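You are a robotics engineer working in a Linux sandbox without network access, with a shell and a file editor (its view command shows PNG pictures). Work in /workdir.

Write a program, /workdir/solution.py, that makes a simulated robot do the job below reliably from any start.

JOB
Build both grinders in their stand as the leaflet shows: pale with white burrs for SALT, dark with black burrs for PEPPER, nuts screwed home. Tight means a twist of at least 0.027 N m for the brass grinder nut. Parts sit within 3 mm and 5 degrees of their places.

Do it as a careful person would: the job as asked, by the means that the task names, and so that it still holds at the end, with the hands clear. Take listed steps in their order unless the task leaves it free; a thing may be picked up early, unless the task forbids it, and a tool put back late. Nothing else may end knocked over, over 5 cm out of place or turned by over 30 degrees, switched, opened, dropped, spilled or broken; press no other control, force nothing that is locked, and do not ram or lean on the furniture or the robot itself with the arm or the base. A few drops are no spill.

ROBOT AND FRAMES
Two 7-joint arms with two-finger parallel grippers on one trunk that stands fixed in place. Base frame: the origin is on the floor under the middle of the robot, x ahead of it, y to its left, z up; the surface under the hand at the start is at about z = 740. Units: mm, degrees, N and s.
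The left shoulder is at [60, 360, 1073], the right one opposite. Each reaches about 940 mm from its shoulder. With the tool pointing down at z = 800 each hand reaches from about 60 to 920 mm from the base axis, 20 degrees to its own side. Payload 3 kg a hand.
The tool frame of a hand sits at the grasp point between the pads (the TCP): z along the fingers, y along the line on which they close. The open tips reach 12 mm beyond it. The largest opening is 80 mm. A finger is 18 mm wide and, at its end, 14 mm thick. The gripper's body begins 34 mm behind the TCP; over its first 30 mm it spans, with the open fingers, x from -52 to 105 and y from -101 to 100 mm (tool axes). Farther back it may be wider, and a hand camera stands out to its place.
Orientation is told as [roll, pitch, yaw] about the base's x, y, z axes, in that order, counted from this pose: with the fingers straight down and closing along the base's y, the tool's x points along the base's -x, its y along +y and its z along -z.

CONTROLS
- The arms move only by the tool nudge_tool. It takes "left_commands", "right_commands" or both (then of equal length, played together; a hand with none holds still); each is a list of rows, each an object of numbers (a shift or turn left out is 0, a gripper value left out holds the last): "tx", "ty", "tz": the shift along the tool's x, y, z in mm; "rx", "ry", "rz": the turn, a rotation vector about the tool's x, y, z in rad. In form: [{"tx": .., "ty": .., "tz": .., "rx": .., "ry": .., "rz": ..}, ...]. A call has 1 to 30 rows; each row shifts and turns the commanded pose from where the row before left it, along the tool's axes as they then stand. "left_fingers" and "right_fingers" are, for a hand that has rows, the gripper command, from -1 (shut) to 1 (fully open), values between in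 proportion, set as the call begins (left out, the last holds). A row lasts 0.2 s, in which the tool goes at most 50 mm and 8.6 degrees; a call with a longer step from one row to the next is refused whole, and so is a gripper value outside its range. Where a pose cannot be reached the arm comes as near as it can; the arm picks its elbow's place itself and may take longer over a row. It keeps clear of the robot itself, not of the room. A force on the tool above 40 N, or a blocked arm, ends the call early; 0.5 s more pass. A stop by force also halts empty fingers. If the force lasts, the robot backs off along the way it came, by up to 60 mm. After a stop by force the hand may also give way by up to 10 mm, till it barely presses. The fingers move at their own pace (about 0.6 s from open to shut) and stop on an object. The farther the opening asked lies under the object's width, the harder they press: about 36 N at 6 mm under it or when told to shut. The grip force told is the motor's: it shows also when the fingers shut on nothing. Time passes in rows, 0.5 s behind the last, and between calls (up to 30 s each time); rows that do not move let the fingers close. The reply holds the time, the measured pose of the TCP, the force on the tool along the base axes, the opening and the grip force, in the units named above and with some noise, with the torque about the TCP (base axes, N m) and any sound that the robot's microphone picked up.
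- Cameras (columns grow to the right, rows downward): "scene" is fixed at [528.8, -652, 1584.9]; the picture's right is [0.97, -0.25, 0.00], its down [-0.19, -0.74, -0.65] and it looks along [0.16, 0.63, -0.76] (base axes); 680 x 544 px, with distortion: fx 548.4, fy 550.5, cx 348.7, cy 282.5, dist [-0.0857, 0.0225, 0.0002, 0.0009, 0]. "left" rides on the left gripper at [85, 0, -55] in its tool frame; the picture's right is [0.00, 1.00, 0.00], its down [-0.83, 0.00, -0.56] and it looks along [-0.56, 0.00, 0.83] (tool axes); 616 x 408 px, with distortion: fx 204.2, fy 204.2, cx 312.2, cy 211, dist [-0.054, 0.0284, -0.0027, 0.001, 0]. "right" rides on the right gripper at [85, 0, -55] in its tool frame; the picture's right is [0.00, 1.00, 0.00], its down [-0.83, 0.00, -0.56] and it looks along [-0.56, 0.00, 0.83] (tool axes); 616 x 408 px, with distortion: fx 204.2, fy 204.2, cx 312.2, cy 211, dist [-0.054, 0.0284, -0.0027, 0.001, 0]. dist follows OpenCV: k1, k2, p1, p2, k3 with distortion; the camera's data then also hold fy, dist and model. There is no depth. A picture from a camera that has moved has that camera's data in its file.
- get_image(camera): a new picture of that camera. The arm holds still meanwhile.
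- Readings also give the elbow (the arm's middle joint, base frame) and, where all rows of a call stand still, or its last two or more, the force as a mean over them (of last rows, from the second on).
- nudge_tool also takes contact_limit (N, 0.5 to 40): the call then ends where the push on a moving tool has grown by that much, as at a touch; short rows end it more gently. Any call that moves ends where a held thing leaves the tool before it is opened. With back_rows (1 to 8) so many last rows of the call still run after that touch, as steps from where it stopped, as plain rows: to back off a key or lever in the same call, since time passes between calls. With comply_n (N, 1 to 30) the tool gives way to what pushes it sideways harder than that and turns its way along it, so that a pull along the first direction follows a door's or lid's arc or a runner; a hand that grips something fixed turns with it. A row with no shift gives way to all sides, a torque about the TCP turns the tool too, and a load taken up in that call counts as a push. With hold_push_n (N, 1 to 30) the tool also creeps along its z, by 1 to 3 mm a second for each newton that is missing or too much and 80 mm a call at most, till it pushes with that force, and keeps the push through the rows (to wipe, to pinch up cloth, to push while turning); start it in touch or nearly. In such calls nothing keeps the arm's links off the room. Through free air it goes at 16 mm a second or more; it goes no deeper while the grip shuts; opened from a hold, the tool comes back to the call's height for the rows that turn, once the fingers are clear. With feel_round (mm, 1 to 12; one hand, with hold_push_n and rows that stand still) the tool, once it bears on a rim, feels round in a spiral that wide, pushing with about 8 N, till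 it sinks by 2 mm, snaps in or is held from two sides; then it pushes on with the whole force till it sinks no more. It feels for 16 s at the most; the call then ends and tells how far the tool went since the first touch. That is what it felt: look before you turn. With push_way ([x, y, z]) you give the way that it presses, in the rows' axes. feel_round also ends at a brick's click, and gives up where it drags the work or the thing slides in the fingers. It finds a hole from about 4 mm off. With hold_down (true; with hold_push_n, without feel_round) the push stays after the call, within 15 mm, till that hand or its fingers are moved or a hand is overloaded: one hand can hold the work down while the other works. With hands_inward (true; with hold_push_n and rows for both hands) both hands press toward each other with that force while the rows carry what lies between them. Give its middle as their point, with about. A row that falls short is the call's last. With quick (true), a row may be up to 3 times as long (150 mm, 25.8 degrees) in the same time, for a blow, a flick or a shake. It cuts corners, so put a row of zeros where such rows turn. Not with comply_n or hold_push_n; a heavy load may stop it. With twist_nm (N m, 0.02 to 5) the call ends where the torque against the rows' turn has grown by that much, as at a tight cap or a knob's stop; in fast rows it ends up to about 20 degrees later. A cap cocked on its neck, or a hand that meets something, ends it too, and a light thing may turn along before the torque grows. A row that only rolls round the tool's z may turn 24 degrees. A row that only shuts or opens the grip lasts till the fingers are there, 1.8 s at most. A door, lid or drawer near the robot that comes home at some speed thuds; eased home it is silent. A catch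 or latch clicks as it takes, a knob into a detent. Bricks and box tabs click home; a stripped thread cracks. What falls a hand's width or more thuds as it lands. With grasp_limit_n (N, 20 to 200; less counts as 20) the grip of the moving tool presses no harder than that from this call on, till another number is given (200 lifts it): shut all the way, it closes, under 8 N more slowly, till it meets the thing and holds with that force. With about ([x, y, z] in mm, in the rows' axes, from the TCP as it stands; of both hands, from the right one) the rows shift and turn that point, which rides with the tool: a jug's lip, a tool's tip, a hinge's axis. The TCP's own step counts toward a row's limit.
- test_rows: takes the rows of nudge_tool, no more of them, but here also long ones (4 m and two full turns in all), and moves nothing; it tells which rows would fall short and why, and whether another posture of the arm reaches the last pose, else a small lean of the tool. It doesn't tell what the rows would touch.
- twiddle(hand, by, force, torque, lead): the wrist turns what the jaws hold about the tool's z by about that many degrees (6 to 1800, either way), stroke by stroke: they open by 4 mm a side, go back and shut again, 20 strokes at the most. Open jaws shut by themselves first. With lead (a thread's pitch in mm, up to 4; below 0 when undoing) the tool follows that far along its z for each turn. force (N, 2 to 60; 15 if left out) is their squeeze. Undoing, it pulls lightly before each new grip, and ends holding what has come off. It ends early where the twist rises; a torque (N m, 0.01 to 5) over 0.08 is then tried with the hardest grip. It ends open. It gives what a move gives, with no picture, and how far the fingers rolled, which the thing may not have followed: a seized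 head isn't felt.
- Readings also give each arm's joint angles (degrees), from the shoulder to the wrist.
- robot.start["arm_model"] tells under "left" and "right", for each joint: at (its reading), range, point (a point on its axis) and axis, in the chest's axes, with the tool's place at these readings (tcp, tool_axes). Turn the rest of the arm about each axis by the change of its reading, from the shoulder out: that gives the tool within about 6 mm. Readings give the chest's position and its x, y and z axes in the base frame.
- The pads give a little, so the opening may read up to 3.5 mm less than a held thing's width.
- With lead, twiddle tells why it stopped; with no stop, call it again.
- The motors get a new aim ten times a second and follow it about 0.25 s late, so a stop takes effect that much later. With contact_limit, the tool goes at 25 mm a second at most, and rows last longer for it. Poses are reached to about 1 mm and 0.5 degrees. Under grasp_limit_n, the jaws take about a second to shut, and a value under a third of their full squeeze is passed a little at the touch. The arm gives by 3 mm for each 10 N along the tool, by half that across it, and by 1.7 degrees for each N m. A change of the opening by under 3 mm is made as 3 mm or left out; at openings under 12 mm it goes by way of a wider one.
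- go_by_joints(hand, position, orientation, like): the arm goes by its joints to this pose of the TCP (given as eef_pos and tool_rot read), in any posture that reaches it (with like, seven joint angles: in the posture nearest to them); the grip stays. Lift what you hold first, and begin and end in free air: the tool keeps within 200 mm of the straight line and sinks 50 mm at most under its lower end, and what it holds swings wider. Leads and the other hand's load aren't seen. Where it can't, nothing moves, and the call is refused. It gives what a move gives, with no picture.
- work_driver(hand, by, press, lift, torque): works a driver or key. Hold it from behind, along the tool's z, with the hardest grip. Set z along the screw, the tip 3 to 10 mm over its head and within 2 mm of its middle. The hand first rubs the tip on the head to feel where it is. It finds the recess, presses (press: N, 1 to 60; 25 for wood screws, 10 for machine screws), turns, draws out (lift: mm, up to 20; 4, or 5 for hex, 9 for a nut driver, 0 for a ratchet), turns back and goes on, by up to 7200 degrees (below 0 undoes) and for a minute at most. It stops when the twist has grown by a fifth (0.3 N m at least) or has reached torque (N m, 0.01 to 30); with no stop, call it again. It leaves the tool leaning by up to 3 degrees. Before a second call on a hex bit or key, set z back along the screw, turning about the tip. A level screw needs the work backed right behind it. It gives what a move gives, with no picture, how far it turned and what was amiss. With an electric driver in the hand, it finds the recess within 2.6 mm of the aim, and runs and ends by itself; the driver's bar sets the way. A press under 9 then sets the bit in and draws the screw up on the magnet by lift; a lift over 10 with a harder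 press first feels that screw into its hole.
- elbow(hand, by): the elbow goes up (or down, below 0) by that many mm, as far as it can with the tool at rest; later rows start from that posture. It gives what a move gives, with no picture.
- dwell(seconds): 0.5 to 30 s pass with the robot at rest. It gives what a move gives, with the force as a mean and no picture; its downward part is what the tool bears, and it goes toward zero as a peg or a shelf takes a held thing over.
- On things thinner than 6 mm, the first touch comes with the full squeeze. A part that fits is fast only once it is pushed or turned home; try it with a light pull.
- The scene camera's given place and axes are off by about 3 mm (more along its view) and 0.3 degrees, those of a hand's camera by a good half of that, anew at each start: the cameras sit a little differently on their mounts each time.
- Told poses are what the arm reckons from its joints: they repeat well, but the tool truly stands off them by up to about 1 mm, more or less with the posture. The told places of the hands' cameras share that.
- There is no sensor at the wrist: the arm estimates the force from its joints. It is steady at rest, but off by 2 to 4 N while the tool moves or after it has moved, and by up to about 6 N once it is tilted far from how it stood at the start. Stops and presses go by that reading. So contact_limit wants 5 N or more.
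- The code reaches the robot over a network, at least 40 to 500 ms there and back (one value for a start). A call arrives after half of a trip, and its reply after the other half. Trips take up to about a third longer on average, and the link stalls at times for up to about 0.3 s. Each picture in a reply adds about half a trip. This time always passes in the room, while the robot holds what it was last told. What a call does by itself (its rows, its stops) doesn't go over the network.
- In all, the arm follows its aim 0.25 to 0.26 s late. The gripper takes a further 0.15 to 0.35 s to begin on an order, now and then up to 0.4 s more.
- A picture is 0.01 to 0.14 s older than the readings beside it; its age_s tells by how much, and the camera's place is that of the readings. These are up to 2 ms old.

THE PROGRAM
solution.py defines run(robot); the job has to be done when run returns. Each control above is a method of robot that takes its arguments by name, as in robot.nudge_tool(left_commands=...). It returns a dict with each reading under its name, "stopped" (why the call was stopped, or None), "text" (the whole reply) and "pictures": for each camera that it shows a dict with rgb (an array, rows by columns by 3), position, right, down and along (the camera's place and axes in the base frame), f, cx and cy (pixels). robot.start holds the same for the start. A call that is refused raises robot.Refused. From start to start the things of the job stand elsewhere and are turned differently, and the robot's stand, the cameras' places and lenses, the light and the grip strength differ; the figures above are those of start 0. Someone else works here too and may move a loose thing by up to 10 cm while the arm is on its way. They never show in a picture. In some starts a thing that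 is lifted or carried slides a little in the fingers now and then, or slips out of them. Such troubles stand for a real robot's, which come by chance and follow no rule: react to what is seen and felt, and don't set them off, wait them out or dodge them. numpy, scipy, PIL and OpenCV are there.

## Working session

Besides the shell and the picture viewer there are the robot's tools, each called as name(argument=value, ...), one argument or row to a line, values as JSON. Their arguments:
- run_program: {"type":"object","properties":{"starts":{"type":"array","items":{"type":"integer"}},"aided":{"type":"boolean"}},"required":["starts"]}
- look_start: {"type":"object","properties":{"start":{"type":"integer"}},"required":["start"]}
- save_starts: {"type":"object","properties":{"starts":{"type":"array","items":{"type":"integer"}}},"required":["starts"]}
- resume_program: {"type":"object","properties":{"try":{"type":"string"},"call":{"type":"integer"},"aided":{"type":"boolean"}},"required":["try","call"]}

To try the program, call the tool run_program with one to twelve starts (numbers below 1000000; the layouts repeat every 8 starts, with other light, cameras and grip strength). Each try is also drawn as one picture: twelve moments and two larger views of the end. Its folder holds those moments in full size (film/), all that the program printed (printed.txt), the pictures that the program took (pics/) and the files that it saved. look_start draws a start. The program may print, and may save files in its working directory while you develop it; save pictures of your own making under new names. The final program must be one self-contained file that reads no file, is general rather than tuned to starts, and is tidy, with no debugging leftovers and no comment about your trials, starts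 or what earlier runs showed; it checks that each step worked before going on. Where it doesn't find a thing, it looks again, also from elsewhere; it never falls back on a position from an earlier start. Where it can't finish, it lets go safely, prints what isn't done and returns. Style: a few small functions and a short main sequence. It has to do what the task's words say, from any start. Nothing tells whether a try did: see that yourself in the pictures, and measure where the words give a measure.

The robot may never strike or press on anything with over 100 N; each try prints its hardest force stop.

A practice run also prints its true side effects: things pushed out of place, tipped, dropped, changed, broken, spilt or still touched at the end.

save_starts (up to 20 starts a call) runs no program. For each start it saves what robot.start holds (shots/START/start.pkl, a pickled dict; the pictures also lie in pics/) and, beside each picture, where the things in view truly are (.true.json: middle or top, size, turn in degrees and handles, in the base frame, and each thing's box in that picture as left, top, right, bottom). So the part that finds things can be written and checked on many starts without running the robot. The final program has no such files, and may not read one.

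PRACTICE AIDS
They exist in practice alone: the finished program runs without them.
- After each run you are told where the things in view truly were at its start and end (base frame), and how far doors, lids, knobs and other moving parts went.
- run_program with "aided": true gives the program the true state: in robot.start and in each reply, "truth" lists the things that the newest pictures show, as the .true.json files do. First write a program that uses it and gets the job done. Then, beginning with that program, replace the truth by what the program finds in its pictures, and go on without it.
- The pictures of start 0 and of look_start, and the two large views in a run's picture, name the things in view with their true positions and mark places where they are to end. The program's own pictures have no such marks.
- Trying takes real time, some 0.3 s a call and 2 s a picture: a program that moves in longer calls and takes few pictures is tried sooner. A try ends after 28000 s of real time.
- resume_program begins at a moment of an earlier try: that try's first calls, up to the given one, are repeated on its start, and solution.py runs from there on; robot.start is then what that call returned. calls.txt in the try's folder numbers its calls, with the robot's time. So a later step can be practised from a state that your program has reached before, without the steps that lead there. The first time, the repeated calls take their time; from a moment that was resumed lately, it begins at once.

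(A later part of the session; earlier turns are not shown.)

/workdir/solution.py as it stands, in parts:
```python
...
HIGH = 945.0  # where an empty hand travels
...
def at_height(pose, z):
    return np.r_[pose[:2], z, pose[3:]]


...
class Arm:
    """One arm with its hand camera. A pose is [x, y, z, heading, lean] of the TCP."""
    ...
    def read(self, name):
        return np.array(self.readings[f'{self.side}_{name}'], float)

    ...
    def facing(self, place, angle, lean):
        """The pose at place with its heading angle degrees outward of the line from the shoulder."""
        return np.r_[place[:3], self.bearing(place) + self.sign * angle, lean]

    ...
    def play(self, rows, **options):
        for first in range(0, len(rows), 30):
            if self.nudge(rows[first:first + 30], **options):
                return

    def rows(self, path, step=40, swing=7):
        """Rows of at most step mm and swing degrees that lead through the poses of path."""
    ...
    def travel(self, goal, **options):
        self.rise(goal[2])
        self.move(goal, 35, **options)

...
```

```bash
cd /workdir && tail -9 runs/029_start19/calls.txt && for k in 16 17 20 22 23; do echo "== $k"; grep -E '!!|INSPECT|table|side|nut at' runs/029_start$k/dev.txt | grep -v -E "thud|low q" | cut -c1-190 | head -44; done; grep -h shows runs/029*/dev.txt | awk '{k=$3; d=$4-$5; if(!(k in mn)||d<mn[k])mn[k]=d; if(!(k in mo)||$4<mo[k])mo[k]=$4; n[k]++} END{for(k in n)print k,n[k],mn[k],mo[k]}'
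```

```text
27 43.4 s get_image
28 48.8 s nudge_tool
29 50.4 s nudge_tool
30 50.8 s test_rows
31 54.1 s nudge_tool
32 56.1 s nudge_tool
33 57.0 s nudge_tool
34 59.5 s nudge_tool
35 62.5 s nudge_tool
== 16
64    shows foot 0.29 0.38 !! ABSENT
145 !! TEST DROP ('foot', 1) 69
151 !! TROUBLE test drop
254    INSPECT ('foot', 1) [656.4 -22.8 751. ] [0. 0.] q 0.47 views 6 err [-0.6  0.2  0. ] true tilt 0
505    target q 0.48 w 32.6 slid [-1.4 -0.9 -2.5] q 0.52 !! SLID err [1.1 1.1 2.9] t0
622 !! TEST DROP ('spring', 1) 65
628 !! TROUBLE test drop
725    INSPECT ('spring', 1) [ 829.5 -185.8  746.5] [492.5  93. ] q 0.41 views 6 err [ 0.5  1.2 -0.5] true tilt 90
725 PLAN ('spring', 1) right [ 826.8 -182.9  753.5  -57.     0. ] [ 668.9 -156.6  754.2  -71.8   -3. ] table [ -7.2   0.  -14.6] -93
806    INSPECT ('spring', 1) [ 670.6 -161.1  747.2] [107.7  90.5] q 0.49 views 4 err [0.6 0.9 0.2] true tilt 90
806 PLAN ('spring', 1) right [ 669.4 -157.3  756.2 -251.6  -25. ] [ 692.5 -188.   759.2  -15.1   51.5] table [  9.   -0.  -14.9] 66
892    INSPECT ('spring', 1) [ 696.8 -189.2  751. ] [0. 0.] q 0.49 views 4 None
913    gripped q 0.45 w 13.4 err [-1.1  0.7 -0. ] t180 !! OFF
921    target q 0.46 w 13.2 err [-1.6 -0.4 -0.1] t179 !! OFF
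925    entry q 0.44 w 13.2 err [-1.   0.2 -0. ] t179 !! OFF
1081 !! TEST DROP ('crown', 0) 69
1087 !! TROUBLE test drop
1199    INSPECT ('crown', 0) [840.2 240.8 758.8] [  2.7 179.8] q 0.49 views 6 err [ 0.2 -0.2 -1.2] true tilt 180
1199 PLAN ('crown', 0) left [840.2 240.8 759.3  91.3 -30. ] [759.7 249.6 768.   51.1  60. ] table [  0.  -0. -19.] 150
1290    INSPECT ('crown', 0) [773.  238.  763.9] [ 71.3 118.2] q 0.20 views 4 err [-12.    8.   -2.1] true tilt 90
1408    INSPECT ('crown', 0) [784.8 230.5 765.7] [51.8 88.8] q 0.49 views 6 err [-0.2  0.5 -0.3] true tilt 90
1408 PLAN ('crown', 0) left [786.3 232.4 765.8  50.  -25. ] [760.2 250.2 764.8  51.1  56.8] table [  0.   0. -22.] 64
1445      !! stop nudge_tool stopped in row 7 (left hand): the held thing left the tool; the commanded pose is now the measured one
1445 !! TROUBLE it slipped out of the left hand
1539    INSPECT ('crown', 0) [882.4 483.8 762.3] [13.3 37.3] q 0.65 views 4 err [ 0.4 -0.2  0.3] true tilt 38
1539 !! DEAD crown 0 no hand gets at the crown for SALT
1684    side q 0.31 w 80.1 err [ -94.8 -562.2  110.5] t38 !! OFF
1911      nut at 892.8669375
== 17
58    shows foot 0.17 0.62 !! ABSENT
76 !! TEST DROP ('foot', 0) 75
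82 !! TROUBLE test drop
171    INSPECT ('foot', 0) [698.8 159.3 751. ] [0. 0.] q 0.46 views 6 err [-0.2  0.3  0. ] true tilt 0
423 !! TROUBLE the right hand does not get to [617. -99. 789.]
465 SURVEY stand [760.1   0.  740. ] -118.4 0.46 max err 2.3 clutter 628 !! MISSING ('foot', 1)
488 !! DEAD foot 1 the right hand does not get to [618. -99. 789.]
505 !! TEST DROP ('shaft', 0) 91
510 !! TROUBLE test drop
606    INSPECT ('shaft', 0) [ 764.4 -332.5  750.1] [236.1  93. ] q 0.51 views 6 err [1.4 2.5 2.1] true tilt 94
606 PLAN ('shaft', 0) right [ 756.6 -344.1  753.5 -118.7    0. ] [ 789.2 -414.   753.7  -93.1   -1. ] table [  4.1   0.  -84.8] 93
682    INSPECT ('shaft', 0) [ 790.1 -399.6  749.9] [-93.   92.7] q 0.46 views 4 err [0.1 3.4 1.9] true tilt 94
716 !! TROUBLE the right hand does not get to [ 711.    3. 1030.]
834    INSPECT ('shaft', 0) [ 791.5 -399.9  750.1] [264.2  93.4] q 0.50 views 6 err [0.5 3.1 2.1] true tilt 94
870 !! TROUBLE the right hand does not get to [ 711.    3. 1029.]
989    INSPECT ('shaft', 0) [ 792.4 -399.3  750.1] [264.9  93.4] q 0.49 views 6 err [0.4 3.7 2.1] true tilt 94
1020 !! TROUBLE the right hand does not get to [ 710.    3. 1029.]
1143    INSPECT ('shaft', 0) [ 793.4 -398.6  750. ] [264.1  93.1] q 0.50 views 6 err [0.4 2.4 2. ] true tilt 94
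1177 !! TROUBLE the right hand does not get to [ 711.    3. 1030.]
1297    INSPECT ('shaft', 0) [ 793.2 -398.8  749.8] [264.4  93.1] q 0.49 views 6 err [0.2 3.2 1.8] true tilt 94
1329 !! TROUBLE the right hand does not get to [ 710.    3. 1030.]
1450    INSPECT ('shaft', 0) [ 794.6 -399.5  749.8] [263.8  93.6] q 0.49 views 6 err [0.6 2.5 1.8] true tilt 94
1486 !! TROUBLE the right hand does not get to [ 710.    3. 1029.]
1605    INSPECT ('shaft', 0) [ 794.9 -399.8  750. ] [264.5  93. ] q 0.49 views 6 err [0.9 3.2 2. ] true tilt 94
1640 !! TROUBLE the right hand does not get to [ 711.    3. 1030.]
1758    INSPECT ('shaft', 0) [ 794.7 -399.3  750. ] [264.3  93.2] q 0.50 views 6 err [0.7 2.7 2. ] true tilt 94
1792 !! TROUBLE the right hand does not get to [ 711.    3. 1029.]
1917    INSPECT ('shaft', 0) [ 795.1 -399.1  749.7] [264.3  93.5] q 0.49 views 6 err [0.1 2.9 1.7] true tilt 94
1917 !! DEAD shaft 0 the shaft for SALT could not be fitted
== 20
51    shows foot 0.21 0.65 !! ABSENT
109 !! TEST DROP ('foot', 1) 94
114 !! TROUBLE test drop
193    INSPECT ('foot', 1) [ 665.9 -139.3  751. ] [0. 0.] q 0.51 views 6 err [-1.1  0.7  0. ] true tilt 0
250 !! TEST DROP ('shaft', 0) 64
256 !! TROUBLE test drop
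342    INSPECT ('shaft', 0) [ 788.6 -298.3  758.8] [194.6 101.8] q 0.57 views 6 err [2.6 1.7 0.8] true tilt 102
342 PLAN ('shaft', 0) right [ 794.2 -296.8  769.4 -165.1  -35. ] [ 700.5 -392.8  757.7  -93.6  -27.2] table [  9.1   0.  -63.1] 67
412    INSPECT ('shaft', 0) [ 699.5 -399.9  748.2] [-93.4  94. ] q 0.48 views 4 err [0.5 4.1 0.2] true tilt 94
429    gripped q 0.43 w 5.1 tilt -94.3 err [-0.6  4.1 -0.3] t94 !! OFF
455    entry q 0.48 w 5.1 tilt -3.0 slid [ 4.7  2.8 -1.7] q 0.52 !! SLID err [-2.3 -1.4 -1.6] t0
535 !! TEST DROP ('ring', 0) 117
540 !! TROUBLE test drop
616    INSPECT ('ring', 0) [643.3 172.7 749. ] [0. 0.] q 0.67 views 6 err [0.3 0.7 0. ] true tilt 0
688      !! stop nudge_tool stopped in row 4 (right hand): the held thing left the tool; the commanded pose is now the measured one
688 !! TROUBLE it slipped out of the right hand
763    INSPECT ('ring', 1) [ 629.6 -219.8  749. ] [0. 0.] q 0.50 views 6 err [-0.4  0.2  0. ] true tilt 0
1154    side q 0.30 w 80.0 err [-0.1 -0.6  0.5] t0
1737      nut at 891.785625
1813    side q 0.30 w 77.6 err [-43.  -93.4   0.5] t0 !! OFF
2022      nut at 892.411514135625
== 22
67    shows foot 0.30 0.40 !! ABSENT
200 !! TEST DROP ('shaft', 0) 77
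208 !! TROUBLE test drop
319    INSPECT ('shaft', 0) [ 827.7 -269.2  759. ] [197.8 102.3] q 0.53 views 6 err [2.7 0.8 1. ] true tilt 102
375    entry q 0.50 w 5.3 err [ 0.4 -0.  -4. ] t1 !! OFF
474 !! TEST DROP ('ring', 0) 73
481 !! TROUBLE test drop
581    INSPECT ('ring', 0) [649.  229.2 749. ] [0. 0.] q 0.66 views 6 err [-0.   1.2  0. ] true tilt 0
672 !! TEST DROP ('ring', 1) 101
679 !! TROUBLE test drop
778    INSPECT ('ring', 1) [ 658.3 -223.2  749. ] [0. 0.] q 0.44 views 6 err [ 0.3 -0.2  0. ] true tilt 0
921      !! stop nudge_tool stopped in row 1 (right hand): the force on the tool passed its limit at 40 N (the readings are from after the stop); the commanded pose is now the me
1096    target q 0.52 w 50.8 slid [ 0.6 -0.2  0.5] q 0.58 !! SLID err [-0.7  1.6  0.3] t0
1214 !! DEAD nut 0 the right hand does not get to [ 580. -400. 1000.]
1214 !! DEAD nut 1 no hand gets at the nut for PEPPER
== 23
52    shows foot 0.16 0.57 !! ABSENT
193 !! TEST DROP ('shaft', 1) 64
198 !! TROUBLE test drop
288    INSPECT ('shaft', 1) [ 809.1 -301.4  758.7] [206.9 102.2] q 0.52 views 6 err [3.1 0.6 0.7] true tilt 102
466 !! TEST DROP ('spring', 0) 62
471 !! TROUBLE test drop
547    INSPECT ('spring', 0) [836.6 253.  746.4] [410.2  95.1] q 0.47 views 6 err [-0.4  1.  -0.6] true tilt 90
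547 PLAN ('body', 0) left [853.6 317.1 820.  -23.1  10. ] [700.  160.  820.   72.6  10. ] table [  0.   0. -80.] 10
620    INSPECT ('body', 0) [699.2 158.8 785. ] [0. 0.] q 0.48 views 4 err [0.2 0.8 0. ] true tilt 0
620 PLAN ('body', 1) left [889.6 216.4 820.  -29.8  15. ] [730.  400.  820.   93.4  15. ] table [  0.   0. -80.] 15
686    INSPECT ('body', 1) [730.6 400.7 785. ] [0. 0.] q 0.47 views 4 err [-0.4  0.7  0. ] true tilt 0
686 PLAN ('spring', 0) left [839.2 256.1 753.5  52.4   0. ] [792.3 192.4 754.5  46.9   5.1] table [  7.5  -0.  -14.3] 95
752    INSPECT ('spring', 0) [790.4 189.7 745.7] [406.6  92.6] q 0.50 views 4 err [ 0.4  0.7 -1.3] true tilt 90
752 PLAN ('spring', 0) left [790.4 189.7 753.5  46.9   0. ] [789.8 189.7 754.8  46.9   2.6] table [  7.8  -0.  -10.6] 93
819    INSPECT ('spring', 0) [791.1 190.2 746. ] [49.2 90.5] q 0.49 views 4 err [ 0.1  1.2 -1. ] true tilt 90
819 PLAN ('spring', 0) left [791.1 190.2 753.5  46.9   0. ] [790.  190.  754.5  46.9   0.5] table [  7.5   0.  -10.9] 90
885    INSPECT ('spring', 0) [789.6 190.  745.8] [407.1  90.6] q 0.51 views 4 err [-0.4  1.  -1.2] true tilt 90
885 PLAN ('spring', 0) left [789.6 190.  753.5  46.9   0. ] [789.9 189.9 754.7  46.9   0.6] table [  7.7  -0.  -10.9] 91
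948    INSPECT ('spring', 0) [790.9 190.5 745.7] [49.3 89.9] q 0.50 views 4 err [-0.1  0.5 -1.3] true tilt 90
948 PLAN ('spring', 0) left [790.9 190.5 753.5  46.9   0. ] [790.  190.  754.8  46.9   0. ] table [  7.8  -0.  -11. ] 90
1007    INSPECT ('spring', 0) [789.8 190.2 745.8] [407.1  93. ] q 0.50 views 4 err [-0.2  0.2 -1.2] true tilt 90
1007 PLAN ('spring', 0) left [789.8 190.2 753.5  46.9   0. ] [789.7 189.7 754.7  46.9   3. ] table [  7.7  -0.  -10.6] 93
1015 !! TROUBLE a part has been moved
1094    INSPECT ('spring', 0) [789.9 190.2 745.6] [767.6  88.3] q 0.53 views 6 err [-0.1  0.2 -1.4] true tilt 90
1094 PLAN ('spring', 0) left [789.9 190.2 753.5  46.9   0. ] [790.  190.  755.2  46.9   0. ] table [  7.9   0.  -11.2] 88
1162    INSPECT ('spring', 0) [789.9 190.1 746. ] [48.6 90. ] q 0.51 views 4 err [-0.1  1.1 -1. ] true tilt 90
1162 !! DEAD spring 0 the spring for SALT could not be fitted
1287 !! TEST DROP ('crown', 1) 98
1293 !! TROUBLE test drop
1385    INSPECT ('crown', 1) [ 790.1 -268.5  759.5] [0. 0.] q 0.54 views 6 err [ 0.1 -0.5  0.5] true tilt 0
1502    side q 0.30 w 80.0 err [  28.9 -380.   113.5] t0 !! OFF
1712      nut at 892.8347598125
crown 7 0.3 0.39
nut 5 0.31 0.50
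shaft 9 0.19 0.32
body 8 0.38 0.46
foot 16 -0.45 0.16
ring 9 0.21 0.44
spring 8 0.07 0.37
```

```bash
cd /workdir && cp solution.py /tmp/solution_029.py && cat dev/see.py dev/arm.py dev/job.py dev/tail.py > solution.py && cat >> solution.py <<'E'
def run(robot):
    rd = dict(robot.start)
    class R:
        start = robot.start
    arm = Arm.__new__(Arm); arm.robot, arm.side, arm.readings, arm.sign = robot, 'left', rd, 1
    arm.shoulder = np.array([60, 360, 1073]); 
    print(arm.pose, arm.read('joint angles'))
    pose = arm.facing(np.array([618, 98, 811.]), 0, 45)
    print(robot.test_rows(left_commands=arm.rows([at_height(arm.pose, HIGH), at_height(pose, HIGH), pose], 900, 60))['text'])
    arm.travel(at_height(pose, HIGH)); print(arm.pose, arm.read('joint angles'), arm.read('elbow'))
    print(robot.test_rows(left_commands=arm.rows([pose]))['text'])
    arm.play(arm.rows([pose]) + [{}]); print(rd['text']); print(arm.pose, pose)
    print(robot.start.get('arm_model', {}).get('left', {}).get('range'))
E
head -32 runs/029_start19/calls.txt | tail -6
```

```text
27 43.4 s get_image
28 48.8 s nudge_tool
29 50.4 s nudge_tool
30 50.8 s test_rows
31 54.1 s nudge_tool
32 56.1 s nudge_tool
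```

```bash
cd /workdir && ls dev && wc -l dev/see.py dev/arm.py dev/job.py dev/tail.py && cat solution.py | head -50
```

```text
aided.py
aided2.py
arm.py
arm1.py
base.py
build.sh
cal.py
data.py
drops.py
ds.py
fake.py
fall.py
geo.py
harness.py
job.py
job1.py
job2.py
k2.py
kin.py
layouts.pkl
mont.py
motion.py
motion_old.py
plan0.py
probe.py
prof.py
see.py
see1.py
see2.py
see3.py
sub.py
surv.py
sv.py
tail.py
  431 dev/see.py
  204 dev/arm.py
  587 dev/job.py
   59 dev/tail.py
 1281 total
import contextlib
import functools
import itertools
from typing import NamedTuple

import cv2
import numpy as np
from scipy.spatial.transform import Rotation

TABLE = 740.0
X, Y, Z, ROLL, PITCH, YAW = np.eye(6)


class Part(NamedTuple):
    """How a part is handled. The heights are those of its underside."""
    width: float  # where it is gripped
    tips: float  # how far above its underside the fingertips are
    entry: float  # where it meets what it goes onto
    stop: float  # how far down a straight push takes it
    seat: float  # where it ends
    leans: tuple  # least, best and greatest lean of the hand


PARTS = {
    'foot': Part(54, 9.5, 762, 754, 754, (0, 10, 45)),
    'shaft': Part(7, 104, 770, 759, 759, (0, 25, 45)),
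    'ring': Part(34, 3.5, 902, 862, 770, (0, 20, 40)),
    'spring': Part(14, 4.5, 902, 860, 785, (0, 20, 40)),
    'body': Part(50, 70, 776, 770, 770, (45, 45, 45)),
    'crown': Part(52, 9, 902, 890, 853, (0, 15, 40)),
    'nut': Part(20, 3.5, 902, 897.5, 897.5, (0, 15, 40)),
}

# For a part that has fallen over: the tilts at which it can lie, and the heights along it where it can be gripped.
RESTS = {
    'foot': (0, 90, 180), 'shaft': (60, 70, 80, 87, 94, 102), 'ring': (0, 90), 'spring': (0, 90), 'body': (0, 92, 180),
    'crown': (0, 39, 60, 90, 115, 138, 180), 'nut': (0, 46, 89, 180),
}
GRIPS = {
    'foot': (9,), 'shaft': (45, 65, 85, 105, 120), 'ring': (9, 13), 'spring': (11, 15), 'body': (10, 51, 80),
    'crown': (22,), 'nut': (8, 11),
}

# Half sections of the round parts: (radius, height), up the outside and down the bore.
PROFILE = {
    'foot': [(27, 0), (27, 16), (21, 16), (21, 22), (18, 22), (18, 16), (5, 16), (5, 0)],
    'shaft': [(4, 0), (4, 14), (12, 14), (7.4, 29), (3.8, 29), (3.8, 131), (3, 131), (3, 142), (0, 142), (0, 0)],
    'ring': [(16.6, 0), (16.6, 18), (13.2, 18), (13.2, 0)],
    'spring': [(7, 0), (7, 22), (5.4, 22), (5.4, 0)],
    'body': [(27, 0), (27, 19), (21.5, 46), (21.5, 57), (25, 80), (24.5, 90), (12.5, 90), (12.5, 30), (23, 20), (23, 0)],
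```

resume_program(
  try="029_start19",
  call=29,
)

```text
start 19: the program ran to its end; ended at 56 s after 4 calls; force stops 0; side effects: none; picture: runs/030_start19/film.png
truly, at the start (base frame, mm): grinder stand middle [751.0, -5.0, 751.0], turned -72.0 degrees; grinder foot middle [624.0, 141.0, 751.0], turned -111.0 degrees; white burr shaft middle [899.0, -243.0, 818.0], turned -93.0 degrees; white burr ring middle [716.0, 292.0, 749.0], turned -110.0 degrees; grinder spring middle [682.0, 160.0, 751.0], turned -93.0 degrees; pale grinder body middle [941.0, 270.0, 785.0], turned -58.0 degrees; pale grinder crown middle [844.0, 216.0, 759.0], turned -83.0 degrees; grinder foot middle [628.0, -90.0, 751.0], turned -111.0 degrees; black burr shaft middle [903.0, -173.0, 818.0], turned -93.0 degrees; black burr ring middle [696.0, -254.0, 749.0], turned -89.0 degrees; grinder spring middle [719.0, -210.0, 751.0], turned -71.0 degrees; dark grinder body middle [892.0, 137.0, 785.0], turned -107.0 degrees; dark grinder crown middle [801.0, -259.0, 759.0], turned -85.0 degrees; brass grinder nut middle [686.0, 368.0, 748.0], turned -111.0 degrees; brass grinder nut middle [737.0, -390.0, 748.0], turned -79.0 degrees; drying rack arm middle [761.0, 528.0, 760.0], turned -90.0 degrees
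truly, at the end (base frame, mm): grinder stand middle [751.0, -5.0, 751.0], turned -72.0 degrees; grinder foot middle [624.0, 141.0, 751.0], turned -111.0 degrees; white burr shaft middle [899.0, -243.0, 818.0], turned -93.0 degrees; white burr ring middle [716.0, 292.0, 749.0], turned -110.0 degrees; grinder spring middle [682.0, 160.0, 751.0], turned -93.0 degrees; pale grinder body middle [941.0, 270.0, 785.0], turned -58.0 degrees; pale grinder crown middle [844.0, 216.0, 759.0], turned -83.0 degrees; grinder foot middle [628.0, -90.0, 751.0], turned -111.0 degrees; black burr shaft middle [903.0, -173.0, 818.0], turned -93.0 degrees; black burr ring middle [696.0, -254.0, 749.0], turned -89.0 degrees; grinder spring middle [719.0, -210.0, 751.0], turned -71.0 degrees; dark grinder body middle [892.0, 137.0, 785.0], turned -107.0 degrees; dark grinder crown middle [801.0, -259.0, 759.0], turned -85.0 degrees; brass grinder nut middle [686.0, 368.0, 748.0], turned -111.0 degrees; brass grinder nut middle [737.0, -390.0, 748.0], turned -79.0 degrees; pizza box lid flap middle [780.0, -592.0, 741.0], turned to 0.0 degrees (shut 90.0, open 0.0)
truly, parts that move: pizza box lid flap turns from 90 (shut) to 0 (open) degrees: 0 at the start, 0 to 0 on the way, 0 at the end
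[ 579.8  399.5 1000.5   -0.1   10.1] [ -40.3   -4.3   35.8  136.9    5.4   36.6 -188.6]
every row is in reach
[619.   98.4 945.3 -24.9  44.9] [  60.8   26.2  -47.3  132.   -48.3  -26.3 -126.5] [ 205.   223.9 1332.1]
left hand would fall short: row 4 (row 4: joint 6 at its end (1 is at the shoulder); short by 31.0 mm and 0.0 degrees; another posture of the arm reaches the last pose)
t: 56.3
left_eef_pos: [619.1, 99.1, 842.1]
left_tool_rot: [-0.2, 45.0, 155.1]
left_contact_force: [-0.8, 1.3, -0.8]
left_moment: [0.13, -0.2, 0.16]
left_grip_width: 80.0
left_gripper_force: 0.0
left_joint angles: [26.0, 34.9, -0.9, 133.2, 0.0, -33.0, -179.4]
left_elbow: [283.9, 252.1, 1284.9]
left hand out of reach, approached as far as the arm can: row 4 (row 4: joint 6 at its end (1 is at the shoulder); short by 31.0 mm and 0.0 degrees)
right_eef_pos: [579.7, -399.8, 999.4]
right_tool_rot: [-0.4, 10.2, 179.9]
right_contact_force: [-0.6, 0.7, -0.8]
right_moment: [-0.18, -0.12, -0.04]
right_grip_width: 80.0
right_gripper_force: 0.1
right_joint angles: [-10.2, -3.4, 5.6, 137.1, 2.6, 36.2, -186.5]
right_elbow: [123.9, -363.0, 1392.9]
left joints allow a turn about the tool's z of: [50.0, -320.0]
chest position: [0.1, -0.0, 1073.1]
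chest axes: [[1.0, 0.0, -0.0001], [0.0, 1.0, -0.0001], [0.0001, 0.0001, 1.0]]
[619.1  99.1 842.1 -24.8  45. ] [618.   98.  811.  -25.2  45. ]
[[-164.0, 164.0], [-99.0, 99.0], [-164.0, 164.0], [6.0, 174.0], [-164.0, 164.0], [-33.0, 179.0], [-209.0, 119.0]]
```

```bash
cd /workdir && cat dev/arm.py && tail -25 solution.py
```

```text
CLEAR = 915.0  # nothing on the table is as tall as this
HIGH = 945.0  # where an empty hand travels
REACH = 710.0  # from shoulder to wrist


class Trouble(Exception):
    """A step did not work."""


def frame(heading, lean):
    """Tool axes with the camera on the side of heading and the fingers leaning that way."""
    return slanted(heading, -lean) * [1, -1, -1]


@functools.cache
def hand_points(opening):
    points = []
    for low, high in hand_boxes(opening):
        step = 8 + abs(high[2]) / 8
        points += itertools.product(*[np.linspace(a, b, int((b - a) / step) + 2) for a, b in zip(low, high)])
    return np.array(points)


def depth(lean):
    """How far the hand reaches below the TCP."""
    return -(hand_points(0) @ frame(0, lean)[2]).min()


def shifted(pose, x=0, y=0, z=0, heading=0):
    return pose + [x, y, z, heading, 0]


def at_height(pose, z):
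    return np.r_[pose[:2], z, pose[3:]]


def row(shift, axes, ahead):
    """The row that shifts a tool with these axes by shift (base frame) and turns it to the axes ahead."""
    values = np.r_[shift @ axes, Rotation.from_matrix(axes.T @ ahead).as_rotvec()]
    return dict(zip(('tx', 'ty', 'tz', 'rx', 'ry', 'rz'), values.tolist()))


class Arm:
    """One arm with its hand camera. A pose is [x, y, z, heading, lean] of the TCP."""

    def __init__(self, robot, side, readings):
        self.robot, self.side, self.readings = robot, side, readings
        self.sign = 1 if side == 'left' else -1
        self.shoulder = np.array([60, 360 * self.sign, 1073])
        self.home = np.array([580, 400 * self.sign, 1000, 0, 10.0])
        picture = robot.start['pictures'][side]
        self.mount = (picture['position'] - self.read('eef_pos')) @ self.axes
        self.offset = camera_offset(View(picture, self.read('eef_pos'), self.axes, self.width, np.zeros(3)))

    def read(self, name):
        return np.array(self.readings[f'{self.side}_{name}'], float)

    @property
    def width(self):
        return float(self.read('grip_width'))

    @property
    def axes(self):
        return Rotation.from_euler('xyz', self.read('tool_rot'), degrees=True).as_matrix() * [-1, 1, -1]

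    @property
    def pose(self):
        place, axes = self.read('eef_pos'), self.axes
        least = self.bearing(place) + 110 * self.sign - 180
        heading = (np.degrees(np.arctan2(axes[0, 1], -axes[1, 1])) - least) % 360 + least
        return np.r_[place, heading, np.degrees(np.arctan2(axes[2, 0], -axes[2, 2]))]

    def bearing(self, place):
        return np.degrees(np.arctan2(place[1] - self.shoulder[1], place[0] - self.shoulder[0]))

    def facing(self, place, angle, lean):
        """The pose at place with its heading angle degrees outward of the line from the shoulder."""
        return np.r_[place[:3], self.bearing(place) + self.sign * angle, lean]

    def wrist(self, pose):
        along = frame(*pose[3:])[:, 2]
        behind = pose[:3] - 210 * along
        aside = np.cross(along, np.cross(self.shoulder - behind, along))
        return behind + 88 * aside / np.linalg.norm(aside)

    def spans(self, *poses):
        return all(np.linalg.norm(self.wrist(pose) - self.shoulder) < REACH for pose in poses)

    def room(self, pose, opening, obstacles):
        """How far hand and wrist stay from the obstacles, up to 15 mm; 0 if the pose is out of reach or too low."""
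        if not self.spans(pose) or pose[2] - depth(pose[4]) < TABLE + 1:
            return 0
        near = obstacles[np.linalg.norm(obstacles[:, :2] - pose[:2], axis=1) < 240]
        points = hand_points(round(opening)) @ frame(*pose[3:]).T + pose[:3]
        points = points[points[:, 2] < near[:, 3].max(initial=0) + 15]
        return min(gaps(points, near).min(initial=15), gaps(self.wrist(pose)[None], obstacles)[0] - 60)

    def look(self):
        reply = self.robot.get_image(camera=self.side)
        self.truth = reply.get('truth'); SHOTS[0] += 1  #D
        picture = reply['pictures'][self.side]
        return View(picture, picture['position'] - self.axes @ self.mount, self.axes, self.width, self.offset)

    def look_from(self, pose):
        self.travel(at_height(pose, HIGH), width=80)
        self.move(pose)
        return self.look()

    def call(self, control, **arguments):
        """Runs a control and returns why it stopped, if it did."""
        self.readings.update(getattr(self.robot, control)(**arguments))
        trace(self, control, arguments)  #D
        stopped = self.readings['stopped'] or ''
        if 'left the tool' in stopped:
            raise Trouble(f'it slipped out of the {self.side} hand')
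        return stopped

    def nudge(self, rows, width=None, **options):
        if width is not None:
            options[self.side + '_fingers'] = min(width, 80) / 40 - 1
        return self.call('nudge_tool', **{self.side + '_commands': rows}, **options)

    def play(self, rows, **options):
        for first in range(0, len(rows), 30):
            if self.nudge(rows[first:first + 30], **options):
                return

    def rows(self, path, step=40, swing=7):
        """Rows of at most step mm and swing degrees that lead through the poses of path."""
        last, axes, rows = self.pose, self.axes, []
        for goal in path:
            count = int(max(np.linalg.norm((goal - last)[:3]) / step, np.linalg.norm((goal - last)[3:]) / swing)) + 1
            for pose in np.linspace(last, goal, count + 1)[1:]:
                rows.append(row((goal - last)[:3] / count, axes, frame(*pose[3:])))
                axes = frame(*pose[3:])
            last = goal
        return rows

    def reaches(self, path):
        return 'short' not in self.robot.test_rows(**{self.side + '_commands': self.rows(path, 900, 60)})['text']

    def can_stand(self, pose, obstacles):
        """Whether the open hand can come down to pose, well clear of the obstacles."""
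        return self.room(pose, 80, obstacles) > 14 and self.reaches([at_height(self.pose, HIGH), at_height(pose, HIGH), pose])

    def move(self, goal, step=40, **options):
        for _ in range(2):
            self.play(self.rows([goal], step) + [{}], **options)
            if np.linalg.norm(self.pose - goal) < 6:
                return
        raise Trouble(f'the {self.side} hand does not get to {goal[:3].round()}')

    def settle(self, goal):
        for _ in range(4):
            self.move(goal, 20)
            if np.linalg.norm((self.pose - goal)[:2]) < 0.35:
                return

    def rise(self, height=HIGH):
        height = max(height, CLEAR + 10 + depth(self.pose[4]))
        if self.pose[2] < height - 3:
            self.play(self.rows([at_height(self.pose, height)], 25) + [{}])
        if self.pose[2] < CLEAR + depth(self.pose[4]):
            raise Trouble(f'the {self.side} hand does not get clear')

    def travel(self, goal, **options):
        self.rise(goal[2])
        self.move(goal, 35, **options)

    def lower(self, height, step=1.5):
        """Goes straight down to height or to a light touch, and tells how far above height it is then."""
        way = height - self.pose[2]
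        count = int(abs(way) / step) + 1
        self.play(count * [row(Z[:3] * way / count, self.axes, self.axes)], contact_limit=7)
        return self.pose[2] - height

    def roll_to(self, pose, roll):
        """Spins the open hand back to pose, rolled about the fingers by roll degrees."""
        axes = frame(*pose[3:]) @ turn(roll)
        angle = Rotation.from_matrix(self.axes.T @ axes).as_rotvec(degrees=True)[2]
        count = int(abs(angle) / 20) + 1
        spun = self.axes @ turn(angle)
        self.nudge(count * [{'rz': np.radians(angle) / count}] + [row((pose - self.pose)[:3], spun, axes)])

    def press(self, push, rows, **options):
        return self.nudge(rows, hold_push_n=push, push_way=(-self.axes[2]).tolist(), **options)

    def grip(self, width, **options):
        for _ in range(2):
            self.nudge([{}], width, **options)

    def holds(self, width, slack=3.5):
        return abs(self.width - width + 1) < slack and self.read('gripper_force') > 12

    def swing_to(self, pose, joints):
        """Goes by the joints to a pose that needs another posture of the arm."""
        angles = Rotation.from_matrix(frame(*pose[3:]) * [-1, 1, -1]).as_euler('xyz', degrees=True)
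        self.call('go_by_joints', hand=self.side, position=pose[:3].tolist(), orientation=angles.tolist(), like=joints)

    def park(self):
        if np.linalg.norm(self.pose - self.home) > 8:
            self.travel(self.home)
        c = min([t for t in SEEN if 'crown' in t['name']], key=lambda t: np.linalg.norm(np.subtract(t['centre'][:2], arm.pose[:2])), default=None)
        s = f"nut {n and (n['centre'], n['yaw'], n['tilt'], n['foot_top_z'])} crown {c and (c['centre'], c['yaw'], c['tilt'])}"
    if s or stopped: say('     twiddle', k, r.get('fingers rolled'), stopped and stopped[:40], arm.pose[:3], s)
class Key(NamedTuple):
    kind: str
    i: int
DROPS = []; RNG = np.random.default_rng(0)
def maybe_drop(c):
    if c.key in DROPS and not c.to_table:
        DROPS.remove(c.key); h = RNG.uniform(60, 120); say('!! TEST DROP', c.key, round(h))
        c.arm.move(shifted(c.take, z=h), 25); c.arm.play(c.arm.rows([c.arm.pose + [RNG.uniform(-25, 5), RNG.uniform(-20, 20), 0, 0, RNG.uniform(*((-30, -5) if c.take[4] > 30 else (5, 30)))]]) + [{}]); c.arm.nudge([{}], c.width + 4); c.arm.nudge([{}], c.width + 14)
        raise Trouble('test drop')
def run(robot):
    rd = dict(robot.start)
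    class R:
        start = robot.start
    arm = Arm.__new__(Arm); arm.robot, arm.side, arm.readings, arm.sign = robot, 'left', rd, 1
    arm.shoulder = np.array([60, 360, 1073]); 
    print(arm.pose, arm.read('joint angles'))
    pose = arm.facing(np.array([618, 98, 811.]), 0, 45)
    print(robot.test_rows(left_commands=arm.rows([at_height(arm.pose, HIGH), at_height(pose, HIGH), pose], 900, 60))['text'])
    arm.travel(at_height(pose, HIGH)); print(arm.pose, arm.read('joint angles'), arm.read('elbow'))
    print(robot.test_rows(left_commands=arm.rows([pose]))['text'])
    arm.play(arm.rows([pose]) + [{}]); print(rd['text']); print(arm.pose, pose)
    print(robot.start.get('arm_model', {}).get('left', {}).get('range'))
```

```bash
cd /workdir && cat dev/job.py | sed -n 1,330p
```

```text
NAMES = ('SALT', 'PEPPER')
SURVEY = ((610, 110), (725, 110), (830, 110), (840, 340), (725, 340), (610, 340))
SWEEP = (25, 50, 25, 0, -19, -38, -19, 0)
ALOFT = 1110.0  # where an arm has room to change its posture


class Bench:
    """The arms and what is known of the table: the stand, what is built in it, the loose parts and the clutter."""

    def __init__(self, robot):
        readings = dict(robot.start)
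        self.arms = [Arm(robot, side, readings) for side in ('left', 'right')]
        self.built, self.tight = [[], []], [False, False]
        self.loose = {}  # the lie of each loose part, by (kind, grinder)
        self.middle = self.yaw = self.clutter = self.scenery = None

    def pocket(self, i):
        return self.middle + turn(self.yaw) @ POCKETS[i]

    def seat(self, kind, i):
        return upright(self.pocket(i), PARTS[kind].seat)

    def due(self, i):
        return next((kind for kind in PARTS if kind not in self.built[i]), None)

    def missing(self):
        return [(kind, i) for kind in PARTS for i in (0, 1) if kind not in self.built[i] and (kind, i) not in self.loose]

    def obstacles(self, but_part=None, but_pocket=None):
        """The parts and the stand as upright cylinders (x, y, radius, top)."""
        found = [columns(kind, lie) for (kind, i), lie in self.loose.items() if (kind, i) != but_part]
        found += [columns(kind, self.seat(kind, i)) for i in {0, 1} - {but_pocket} for kind in self.built[i]]
        if but_pocket is None:
            slab = itertools.product(np.linspace(-97, 97, 15), np.linspace(-36, 36, 6), [0])
            found += [(*(self.middle + turn(self.yaw) @ cell)[:2], 10, TABLE + 22) for cell in slab]
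        return np.vstack([np.empty((0, 4)), *found])

    def surroundings(self, but_part=None):
        return np.vstack([self.obstacles(but_part), self.clutter])

    def arms_for(self, place):
        """Both arms, first the one on this side of the stand."""
        return self.arms if place[1] > self.middle[1] else self.arms[::-1]

    def make_room_for(self, arm):
        for other in self.arms:
            if other is not arm:
                other.park()

    def overview(self, x, y, z):
        """Pictures of the whole table, from places shifted by x, y and z."""
        for arm in self.arms:
            self.make_room_for(arm)
            for spot in SURVEY:
                arm.travel(np.array([spot[0] + x, (spot[1] + y) * arm.sign, 950 + z, 0, 22]), width=80)
                yield arm.look()
                note('survey', arm)  #D

    def close_ups(self, spot):
        """Pictures of a spot from all round, each from as low as the hand can go."""
        arm, obstacles = self.arms_for(spot)[0], self.surroundings()
        self.make_room_for(arm)
        for angle in (-20, 50, 120, 190):
            poses = [arm.facing(np.r_[spot[:2], z], angle, lean) for z in range(810, 940, 20) for lean in (0, 20, -20, 40)]
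            pose = next((pose for pose in poses if arm.can_stand(pose, obstacles)), None)
            if pose is not None:
                with contextlib.suppress(Trouble):
                    yield arm.look_from(pose)
                    note('close', arm)  #D
        arm.rise()

    def fitted(self, kind, i, arm=None):
        """Looks at grinder i from the side, and tells whether it has this part."""
        seat, obstacles = self.seat(kind, i), self.surroundings()
        arm = arm or self.arms_for(seat)[0]
        self.make_room_for(arm)
        spot = seat[:3] - 130 * turn(arm.bearing(seat))[:, 0]
        poses = [arm.facing(at_height(spot, z), 0, lean) for z in np.linspace(seat[2] + 35, HIGH, 8) for lean in (45, 35)]
        view = arm.look_from(next((pose for pose in poses if arm.can_stand(pose, obstacles)), poses[-1]))
        note('check', arm, Key(kind, i))  #D
        arm.rise()
        return shows_last(view, self.pocket(i), list(PARTS)[:list(PARTS).index(kind) + 1])

    def survey(self):
        """Looks the table over with both hand cameras, and again from elsewhere if something is missing."""
        for shift in ((0, 0, 0), (-50, -50, 15), (-25, 60, 30)):
            views = list(self.overview(*shift))
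            plan = plan_view(views, 18)
            stands = [find_stand(views, plan, self.built)]
            if self.middle is not None:
                stands.append(fit_stand(views, self.middle, self.yaw, self.built))
            middle, yaw, quality = max(stands, key=lambda stand: stand[2])
            if quality > 0.28:
                self.middle, self.yaw = middle, yaw
                self.loose = {key: lie for key, lie in self.loose.items() if present(views, key[0], lie)}
                self.find_missing(views, plan)
                self.mark_clutter(plan)
                note_survey(self, quality)  #D
                for kind, i in self.missing():
                    if self.scenery is not None and self.due(i) == kind and self.fitted(kind, i):
                        self.built[i].append(kind)
                if not self.missing():
                    break
        if self.middle is None:
            raise Trouble('the stand is not in sight')
        if self.scenery is None:
            standing = np.vstack([columns(kind, lie) for (kind, _), lie in self.loose.items() if kind != 'shaft'])
            self.scenery = cv2.dilate(plan['hidden'], np.ones((5, 5))) * (1 - covered(standing, 8))
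            self.pair_off()

    def find_missing(self, views, plan):
        """Gives each missing part the best sighting on a free place. After a mishap it may lie, or be in its grinder."""
        mishap, wanted = self.scenery is not None, self.missing()
        found = [(*sighting, key) for key in wanted for sighting in seen_standing(views, plan, *key)]
        if mishap and wanted:
            low, known = plan_view(views, 12), np.maximum(self.scenery, covered(self.obstacles(), 2))
            found += [(*sighting, key) for key in wanted for sighting in seen_lying(views, low, known, *key)]
        for _, lie, (kind, i) in sorted(found, key=lambda sighting: -sighting[0]):
            spot = middle_of(kind, lie)
            if (kind, i) not in self.loose and gaps(spot[None] * [1, 1, 0], self.obstacles())[0] > size(kind)[0] / 2:
                self.loose[kind, i] = lie
                if mishap and (kind != 'shaft' or lie[4]):
                    self.inspect((kind, i), nearest(views, spot, 2))

    def inspect(self, key, views=()):
        """Looks closely at how a part lies, and forgets it if it is not there."""
        spot = middle_of(key[0], self.loose[key])
        views = [*views, *self.close_ups(spot)]
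        heading = self.loose.pop(key)[3]
        if views:
            lie, quality = examine(views, key[0], spot, heading)
            note_lie(key, lie, quality, len(views))  #D
            if quality > 0.36:
                self.loose[key] = lie

    def pair_off(self):
        """Of two parts that are alike, each grinder gets the one on its side."""
        for kind in ('foot', 'spring', 'nut'):
            if (kind, 0) in self.loose and (kind, 1) in self.loose:
                pair = self.loose[kind, 0], self.loose[kind, 1]
                self.loose[kind, 0], self.loose[kind, 1] = sorted(pair, key=lambda lie: lie[:3] @ turn(self.yaw)[:, 0])

    def mark_clutter(self, plan):
        """Whatever else covers the table is an obstacle, taken to be the taller the wider it is."""
        inset = CELL * cv2.distanceTransform(np.uint8(plan['solid']), cv2.DIST_L2, 3)
        other = ((inset > 3) & (covered(self.obstacles(), 10) == 0))[::5, ::5]
        inset = inset[::5, ::5][other]
        self.clutter = np.c_[GRID[::5, ::5, :2][other], 8 + 0 * inset, TABLE + (2.5 * inset - 30).clip(20)]

    def free_spots(self, arm, but_part):
        """The roomiest places on the table within easy reach of an arm."""
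        spots = np.array(list(itertools.product(range(670, 800, 30), range(100, 420, 30), [0]))) * [1, arm.sign, 1]
        return spots[np.argsort(-gaps(spots, self.surroundings(but_part)))[:6]]

    def sight_stand(self, views):
        middle, yaw, quality = fit_stand(views, self.middle, self.yaw, self.built)
        note_stand(self, middle, yaw, quality)  #D
        if quality < 0.32:
            raise Trouble('the stand is not where it was')
        self.middle, self.yaw = middle, yaw

    def axis(self, view, i):
        """Where grinder i stands, measured on what is built of it."""
        if not self.built[i]:
            return self.pocket(i)
        move, quality = fit([view], lambda eye: stack_edges(self.built[i], eye), self.pocket(i), [2.5 * X, 2.5 * Y], 5)
        say('     stack', move[:2], round(quality, 2))  #D
        return self.pocket(i) + move[:3] * (quality > 0.35)


class Carry:
    """One part on its way from the hand's pose take to the pose put, in its grinder or on the table."""

    def __init__(self, bench, arm, key, take, lie, width, opening):
        self.bench, self.arm, self.key, self.take, self.width, self.opening = bench, arm, key, take, width, opening
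        self.kind, self.i = key
        self.part, self.fallen = PARTS[self.kind], lie[4] != 0
        self.put = self.high = self.to_table = None
        self.hold_as(take, lie)

    def hold_as(self, pose, lie):
        self.slant = pose[4] + lie[4]  # the hand's lean at which the part is upright
        self.hold = (lie - pose)[:3] @ slanted(*lie[3:])  # from the TCP to the part's underside, in the part's axes

    def part_at(self, pose):
        angles = pose[3], self.slant - pose[4]
        return np.r_[pose[:3] + slanted(*angles) @ self.hold, angles]

    def hand_at(self, lie):
        return np.r_[lie[:3] - slanted(*lie[3:]) @ self.hold, lie[3], (self.slant - lie[4] + 180) % 360 - 180]

    def over(self, axis, height):
        """The hand's pose that has the part upright on axis with its underside at height."""
        return self.hand_at(upright(axis, height, self.put[3]))

    def aim(self, put, to_table, *others):
        """Takes put as the goal, and tells whether the arm can make the whole way and the other poses."""
        self.put, self.to_table = put, to_table
        below = [pose[2] - self.part_at(pose)[2] for pose in (self.take, put)]
        self.high = max(HIGH, CLEAR + max(*below, depth(put[4]) + 10) + 10 * self.fallen)
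        above = at_height(self.take, self.high)
        self.bench.make_room_for(self.arm)
        return self.arm.reaches([above, self.take, above, at_height(put, self.high), *others, put])

    def sight(self, lie, span):
        """How the part lies, after checking that neither it nor a neighbour has been moved."""
        view = self.arm.look()
        found, quality = locate([view], self.kind, lie, [span * X, span * Y])
        note('hover' if span > 4 else 'low', self.arm, self, found, quality)  #D
        if quality < 0.28 or any(gone(view, kind, other) for (kind, _), other in self.bench.loose.items()):
            raise Trouble('a part has been moved')
        self.take = shifted(self.take, *(found - lie)[:2])
        return found

    def watch(self, tag):
        """Measures how the part sits in the fingers, and returns the picture with the part screened off."""
        view = self.arm.look()
        pose = np.r_[view.tcp, self.arm.pose[3:]]
        expected = self.part_at(pose)
        lever = (middle_of(self.kind, expected) - view.tcp) @ turn(pose[3])
        swing = PITCH + np.r_[np.cross([0, np.radians(1), 0], lever), 0, 0, 0]
        lie, quality = locate([view], self.kind, expected, [10 * swing if self.fallen else 1.5 * X, 1.5 * Y], 6)
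        slid, better = locate([view], self.kind, shifted(expected, z=-6), [1.5 * Y, 5 * Z], 5)
        note(tag, self.arm, self, lie, quality, slid, better)  #D
        if better > quality + 0.04:
            lie, quality = slid, better
        if quality < 0.25 or not self.arm.holds(self.width):
            raise Trouble('it is not held well')
        self.hold_as(pose, np.r_[lie[:3], pose[3], lie[4]])
        radius, height = size(self.kind)
        view.screens = [(*(lie[:3] + z * slanted(*lie[3:])[:, 2]), radius + 1) for z in np.linspace(0, height, 12)]
        return view

    def pick(self):
        arm, lie = self.arm, self.bench.loose[self.key]
        clear = columns(self.kind, lie)[:, 3].max() + 8 + depth(self.take[4]) - self.take[2]
        arm.travel(at_height(self.take, HIGH), width=self.opening)
        lie = self.sight(lie, 3 if self.fallen else 7)
        arm.move(shifted(self.take, z=clear), 25)
        self.sight(lie, 1.5 if self.fallen else 3)
        arm.settle(shifted(self.take, z=clear - 4))
        if arm.lower(self.take[2], 4) > 3:
            raise Trouble('the fingers do not get round it')
        arm.grip(0)
        lie, self.take = self.part_at(self.take), arm.pose
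        self.hold_as(np.r_[self.take[:3], 0, self.slant - lie[4]], lie)
        self.hold[1] = 0
        say('   grip', arm.width, self.width, self.hold)  #D
        if not self.to_table:
            self.watch('gripped')
        elif not arm.holds(self.width, 3 + self.width / 5):
            raise Trouble('it is not held well')
        arm.move(shifted(self.take, z=20), 5)
        maybe_drop(self)  #D
        arm.rise(self.high)

    def lookout(self, height):
        """A pose from which the camera has the grinder in view."""
        pose = self.put if self.put[4] >= 0 else self.arm.facing(self.put, 0, 25)
        return at_height(shifted(pose, *turn(pose[3])[:2, 0] * -75), height)

    def line_up(self):
        """Brings the part just over what it goes onto, and returns the hand's pose there."""
        arm, bench, entry = self.arm, self.bench, self.part.entry
        arm.travel(self.lookout(self.high))
        far = self.watch('target')
        bench.sight_stand([far])
        axis = bench.axis(far, self.i)
        arm.move(at_height(self.over(axis, 0), self.high))
        arm.move(self.over(axis, entry + 7), 20)
        near = self.watch('entry')
        if entry < 800:
            bench.sight_stand([far, near])
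            axis = bench.axis(near, self.i)
        note_axis(self, axis)  #D
        return self.over(axis, entry + 3)

    def push(self, height):
        """Lowers the part, and tells whether its underside got down to height."""
        miss = self.arm.lower(height - 4 - self.hold[2]) - 4
        say('     push', round(miss, 1), self.arm.pose, self.arm.read('contact_force'))  #D
        return miss < 2

    def insert(self, above):
        """Lowers the part onto the grinder; where it lands on a rim, it tries ever farther to each side."""
        for reach, count in ((0, 1), (1, 6), (2, 8), (3, 12)):
            for angle in np.arange(count) * 360 / count:
                self.arm.settle(shifted(above, *turn(angle)[:2, 0] * reach))
                if self.push(self.part.stop):
                    return
                self.arm.move(at_height(self.arm.pose, above[2]), 10)
        raise Trouble('it does not go in')

    def key_on(self):
        """Turns the crown to and fro on the shaft until it drops over the square, and lowers it."""
        arm, middle = self.arm, np.r_[self.arm.pose[:3], self.put[3], self.slant]
        for angle in 3 * SWEEP:
            if arm.pose[2] + self.hold[2] < self.part.stop - 3.5:
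                break
            arm.press(5, arm.rows([arm.facing(at_height(middle, arm.pose[2]), angle, self.slant)], swing=4))
            say('     key', angle, arm.pose)  #D
        arm.move(at_height(middle, arm.pose[2]))
        if not self.push(self.part.seat):
            raise Trouble('it does not go onto the square')

    def let_go(self):
        self.arm.grip(self.width + 14)
        self.arm.rise()

    def install(self):
        """Puts the part in its grinder and looks whether it is in its place."""
        arm, bench = self.arm, self.bench
        self.insert(self.line_up())
        if self.kind == 'crown':
            self.key_on()
        self.let_go()
        del bench.loose[self.key]
        if not bench.fitted(*self.key, arm):
            raise Trouble('it is not seen in its place')
        bench.built[self.i].append(self.kind)

    def set_down(self, pose):
        self.arm.travel(at_height(pose, self.high))
        self.arm.move(shifted(pose, z=25), 20)
        self.arm.settle(shifted(pose, z=20))
        self.arm.lower(pose[2] - 3)

    def carry_out(self):
```

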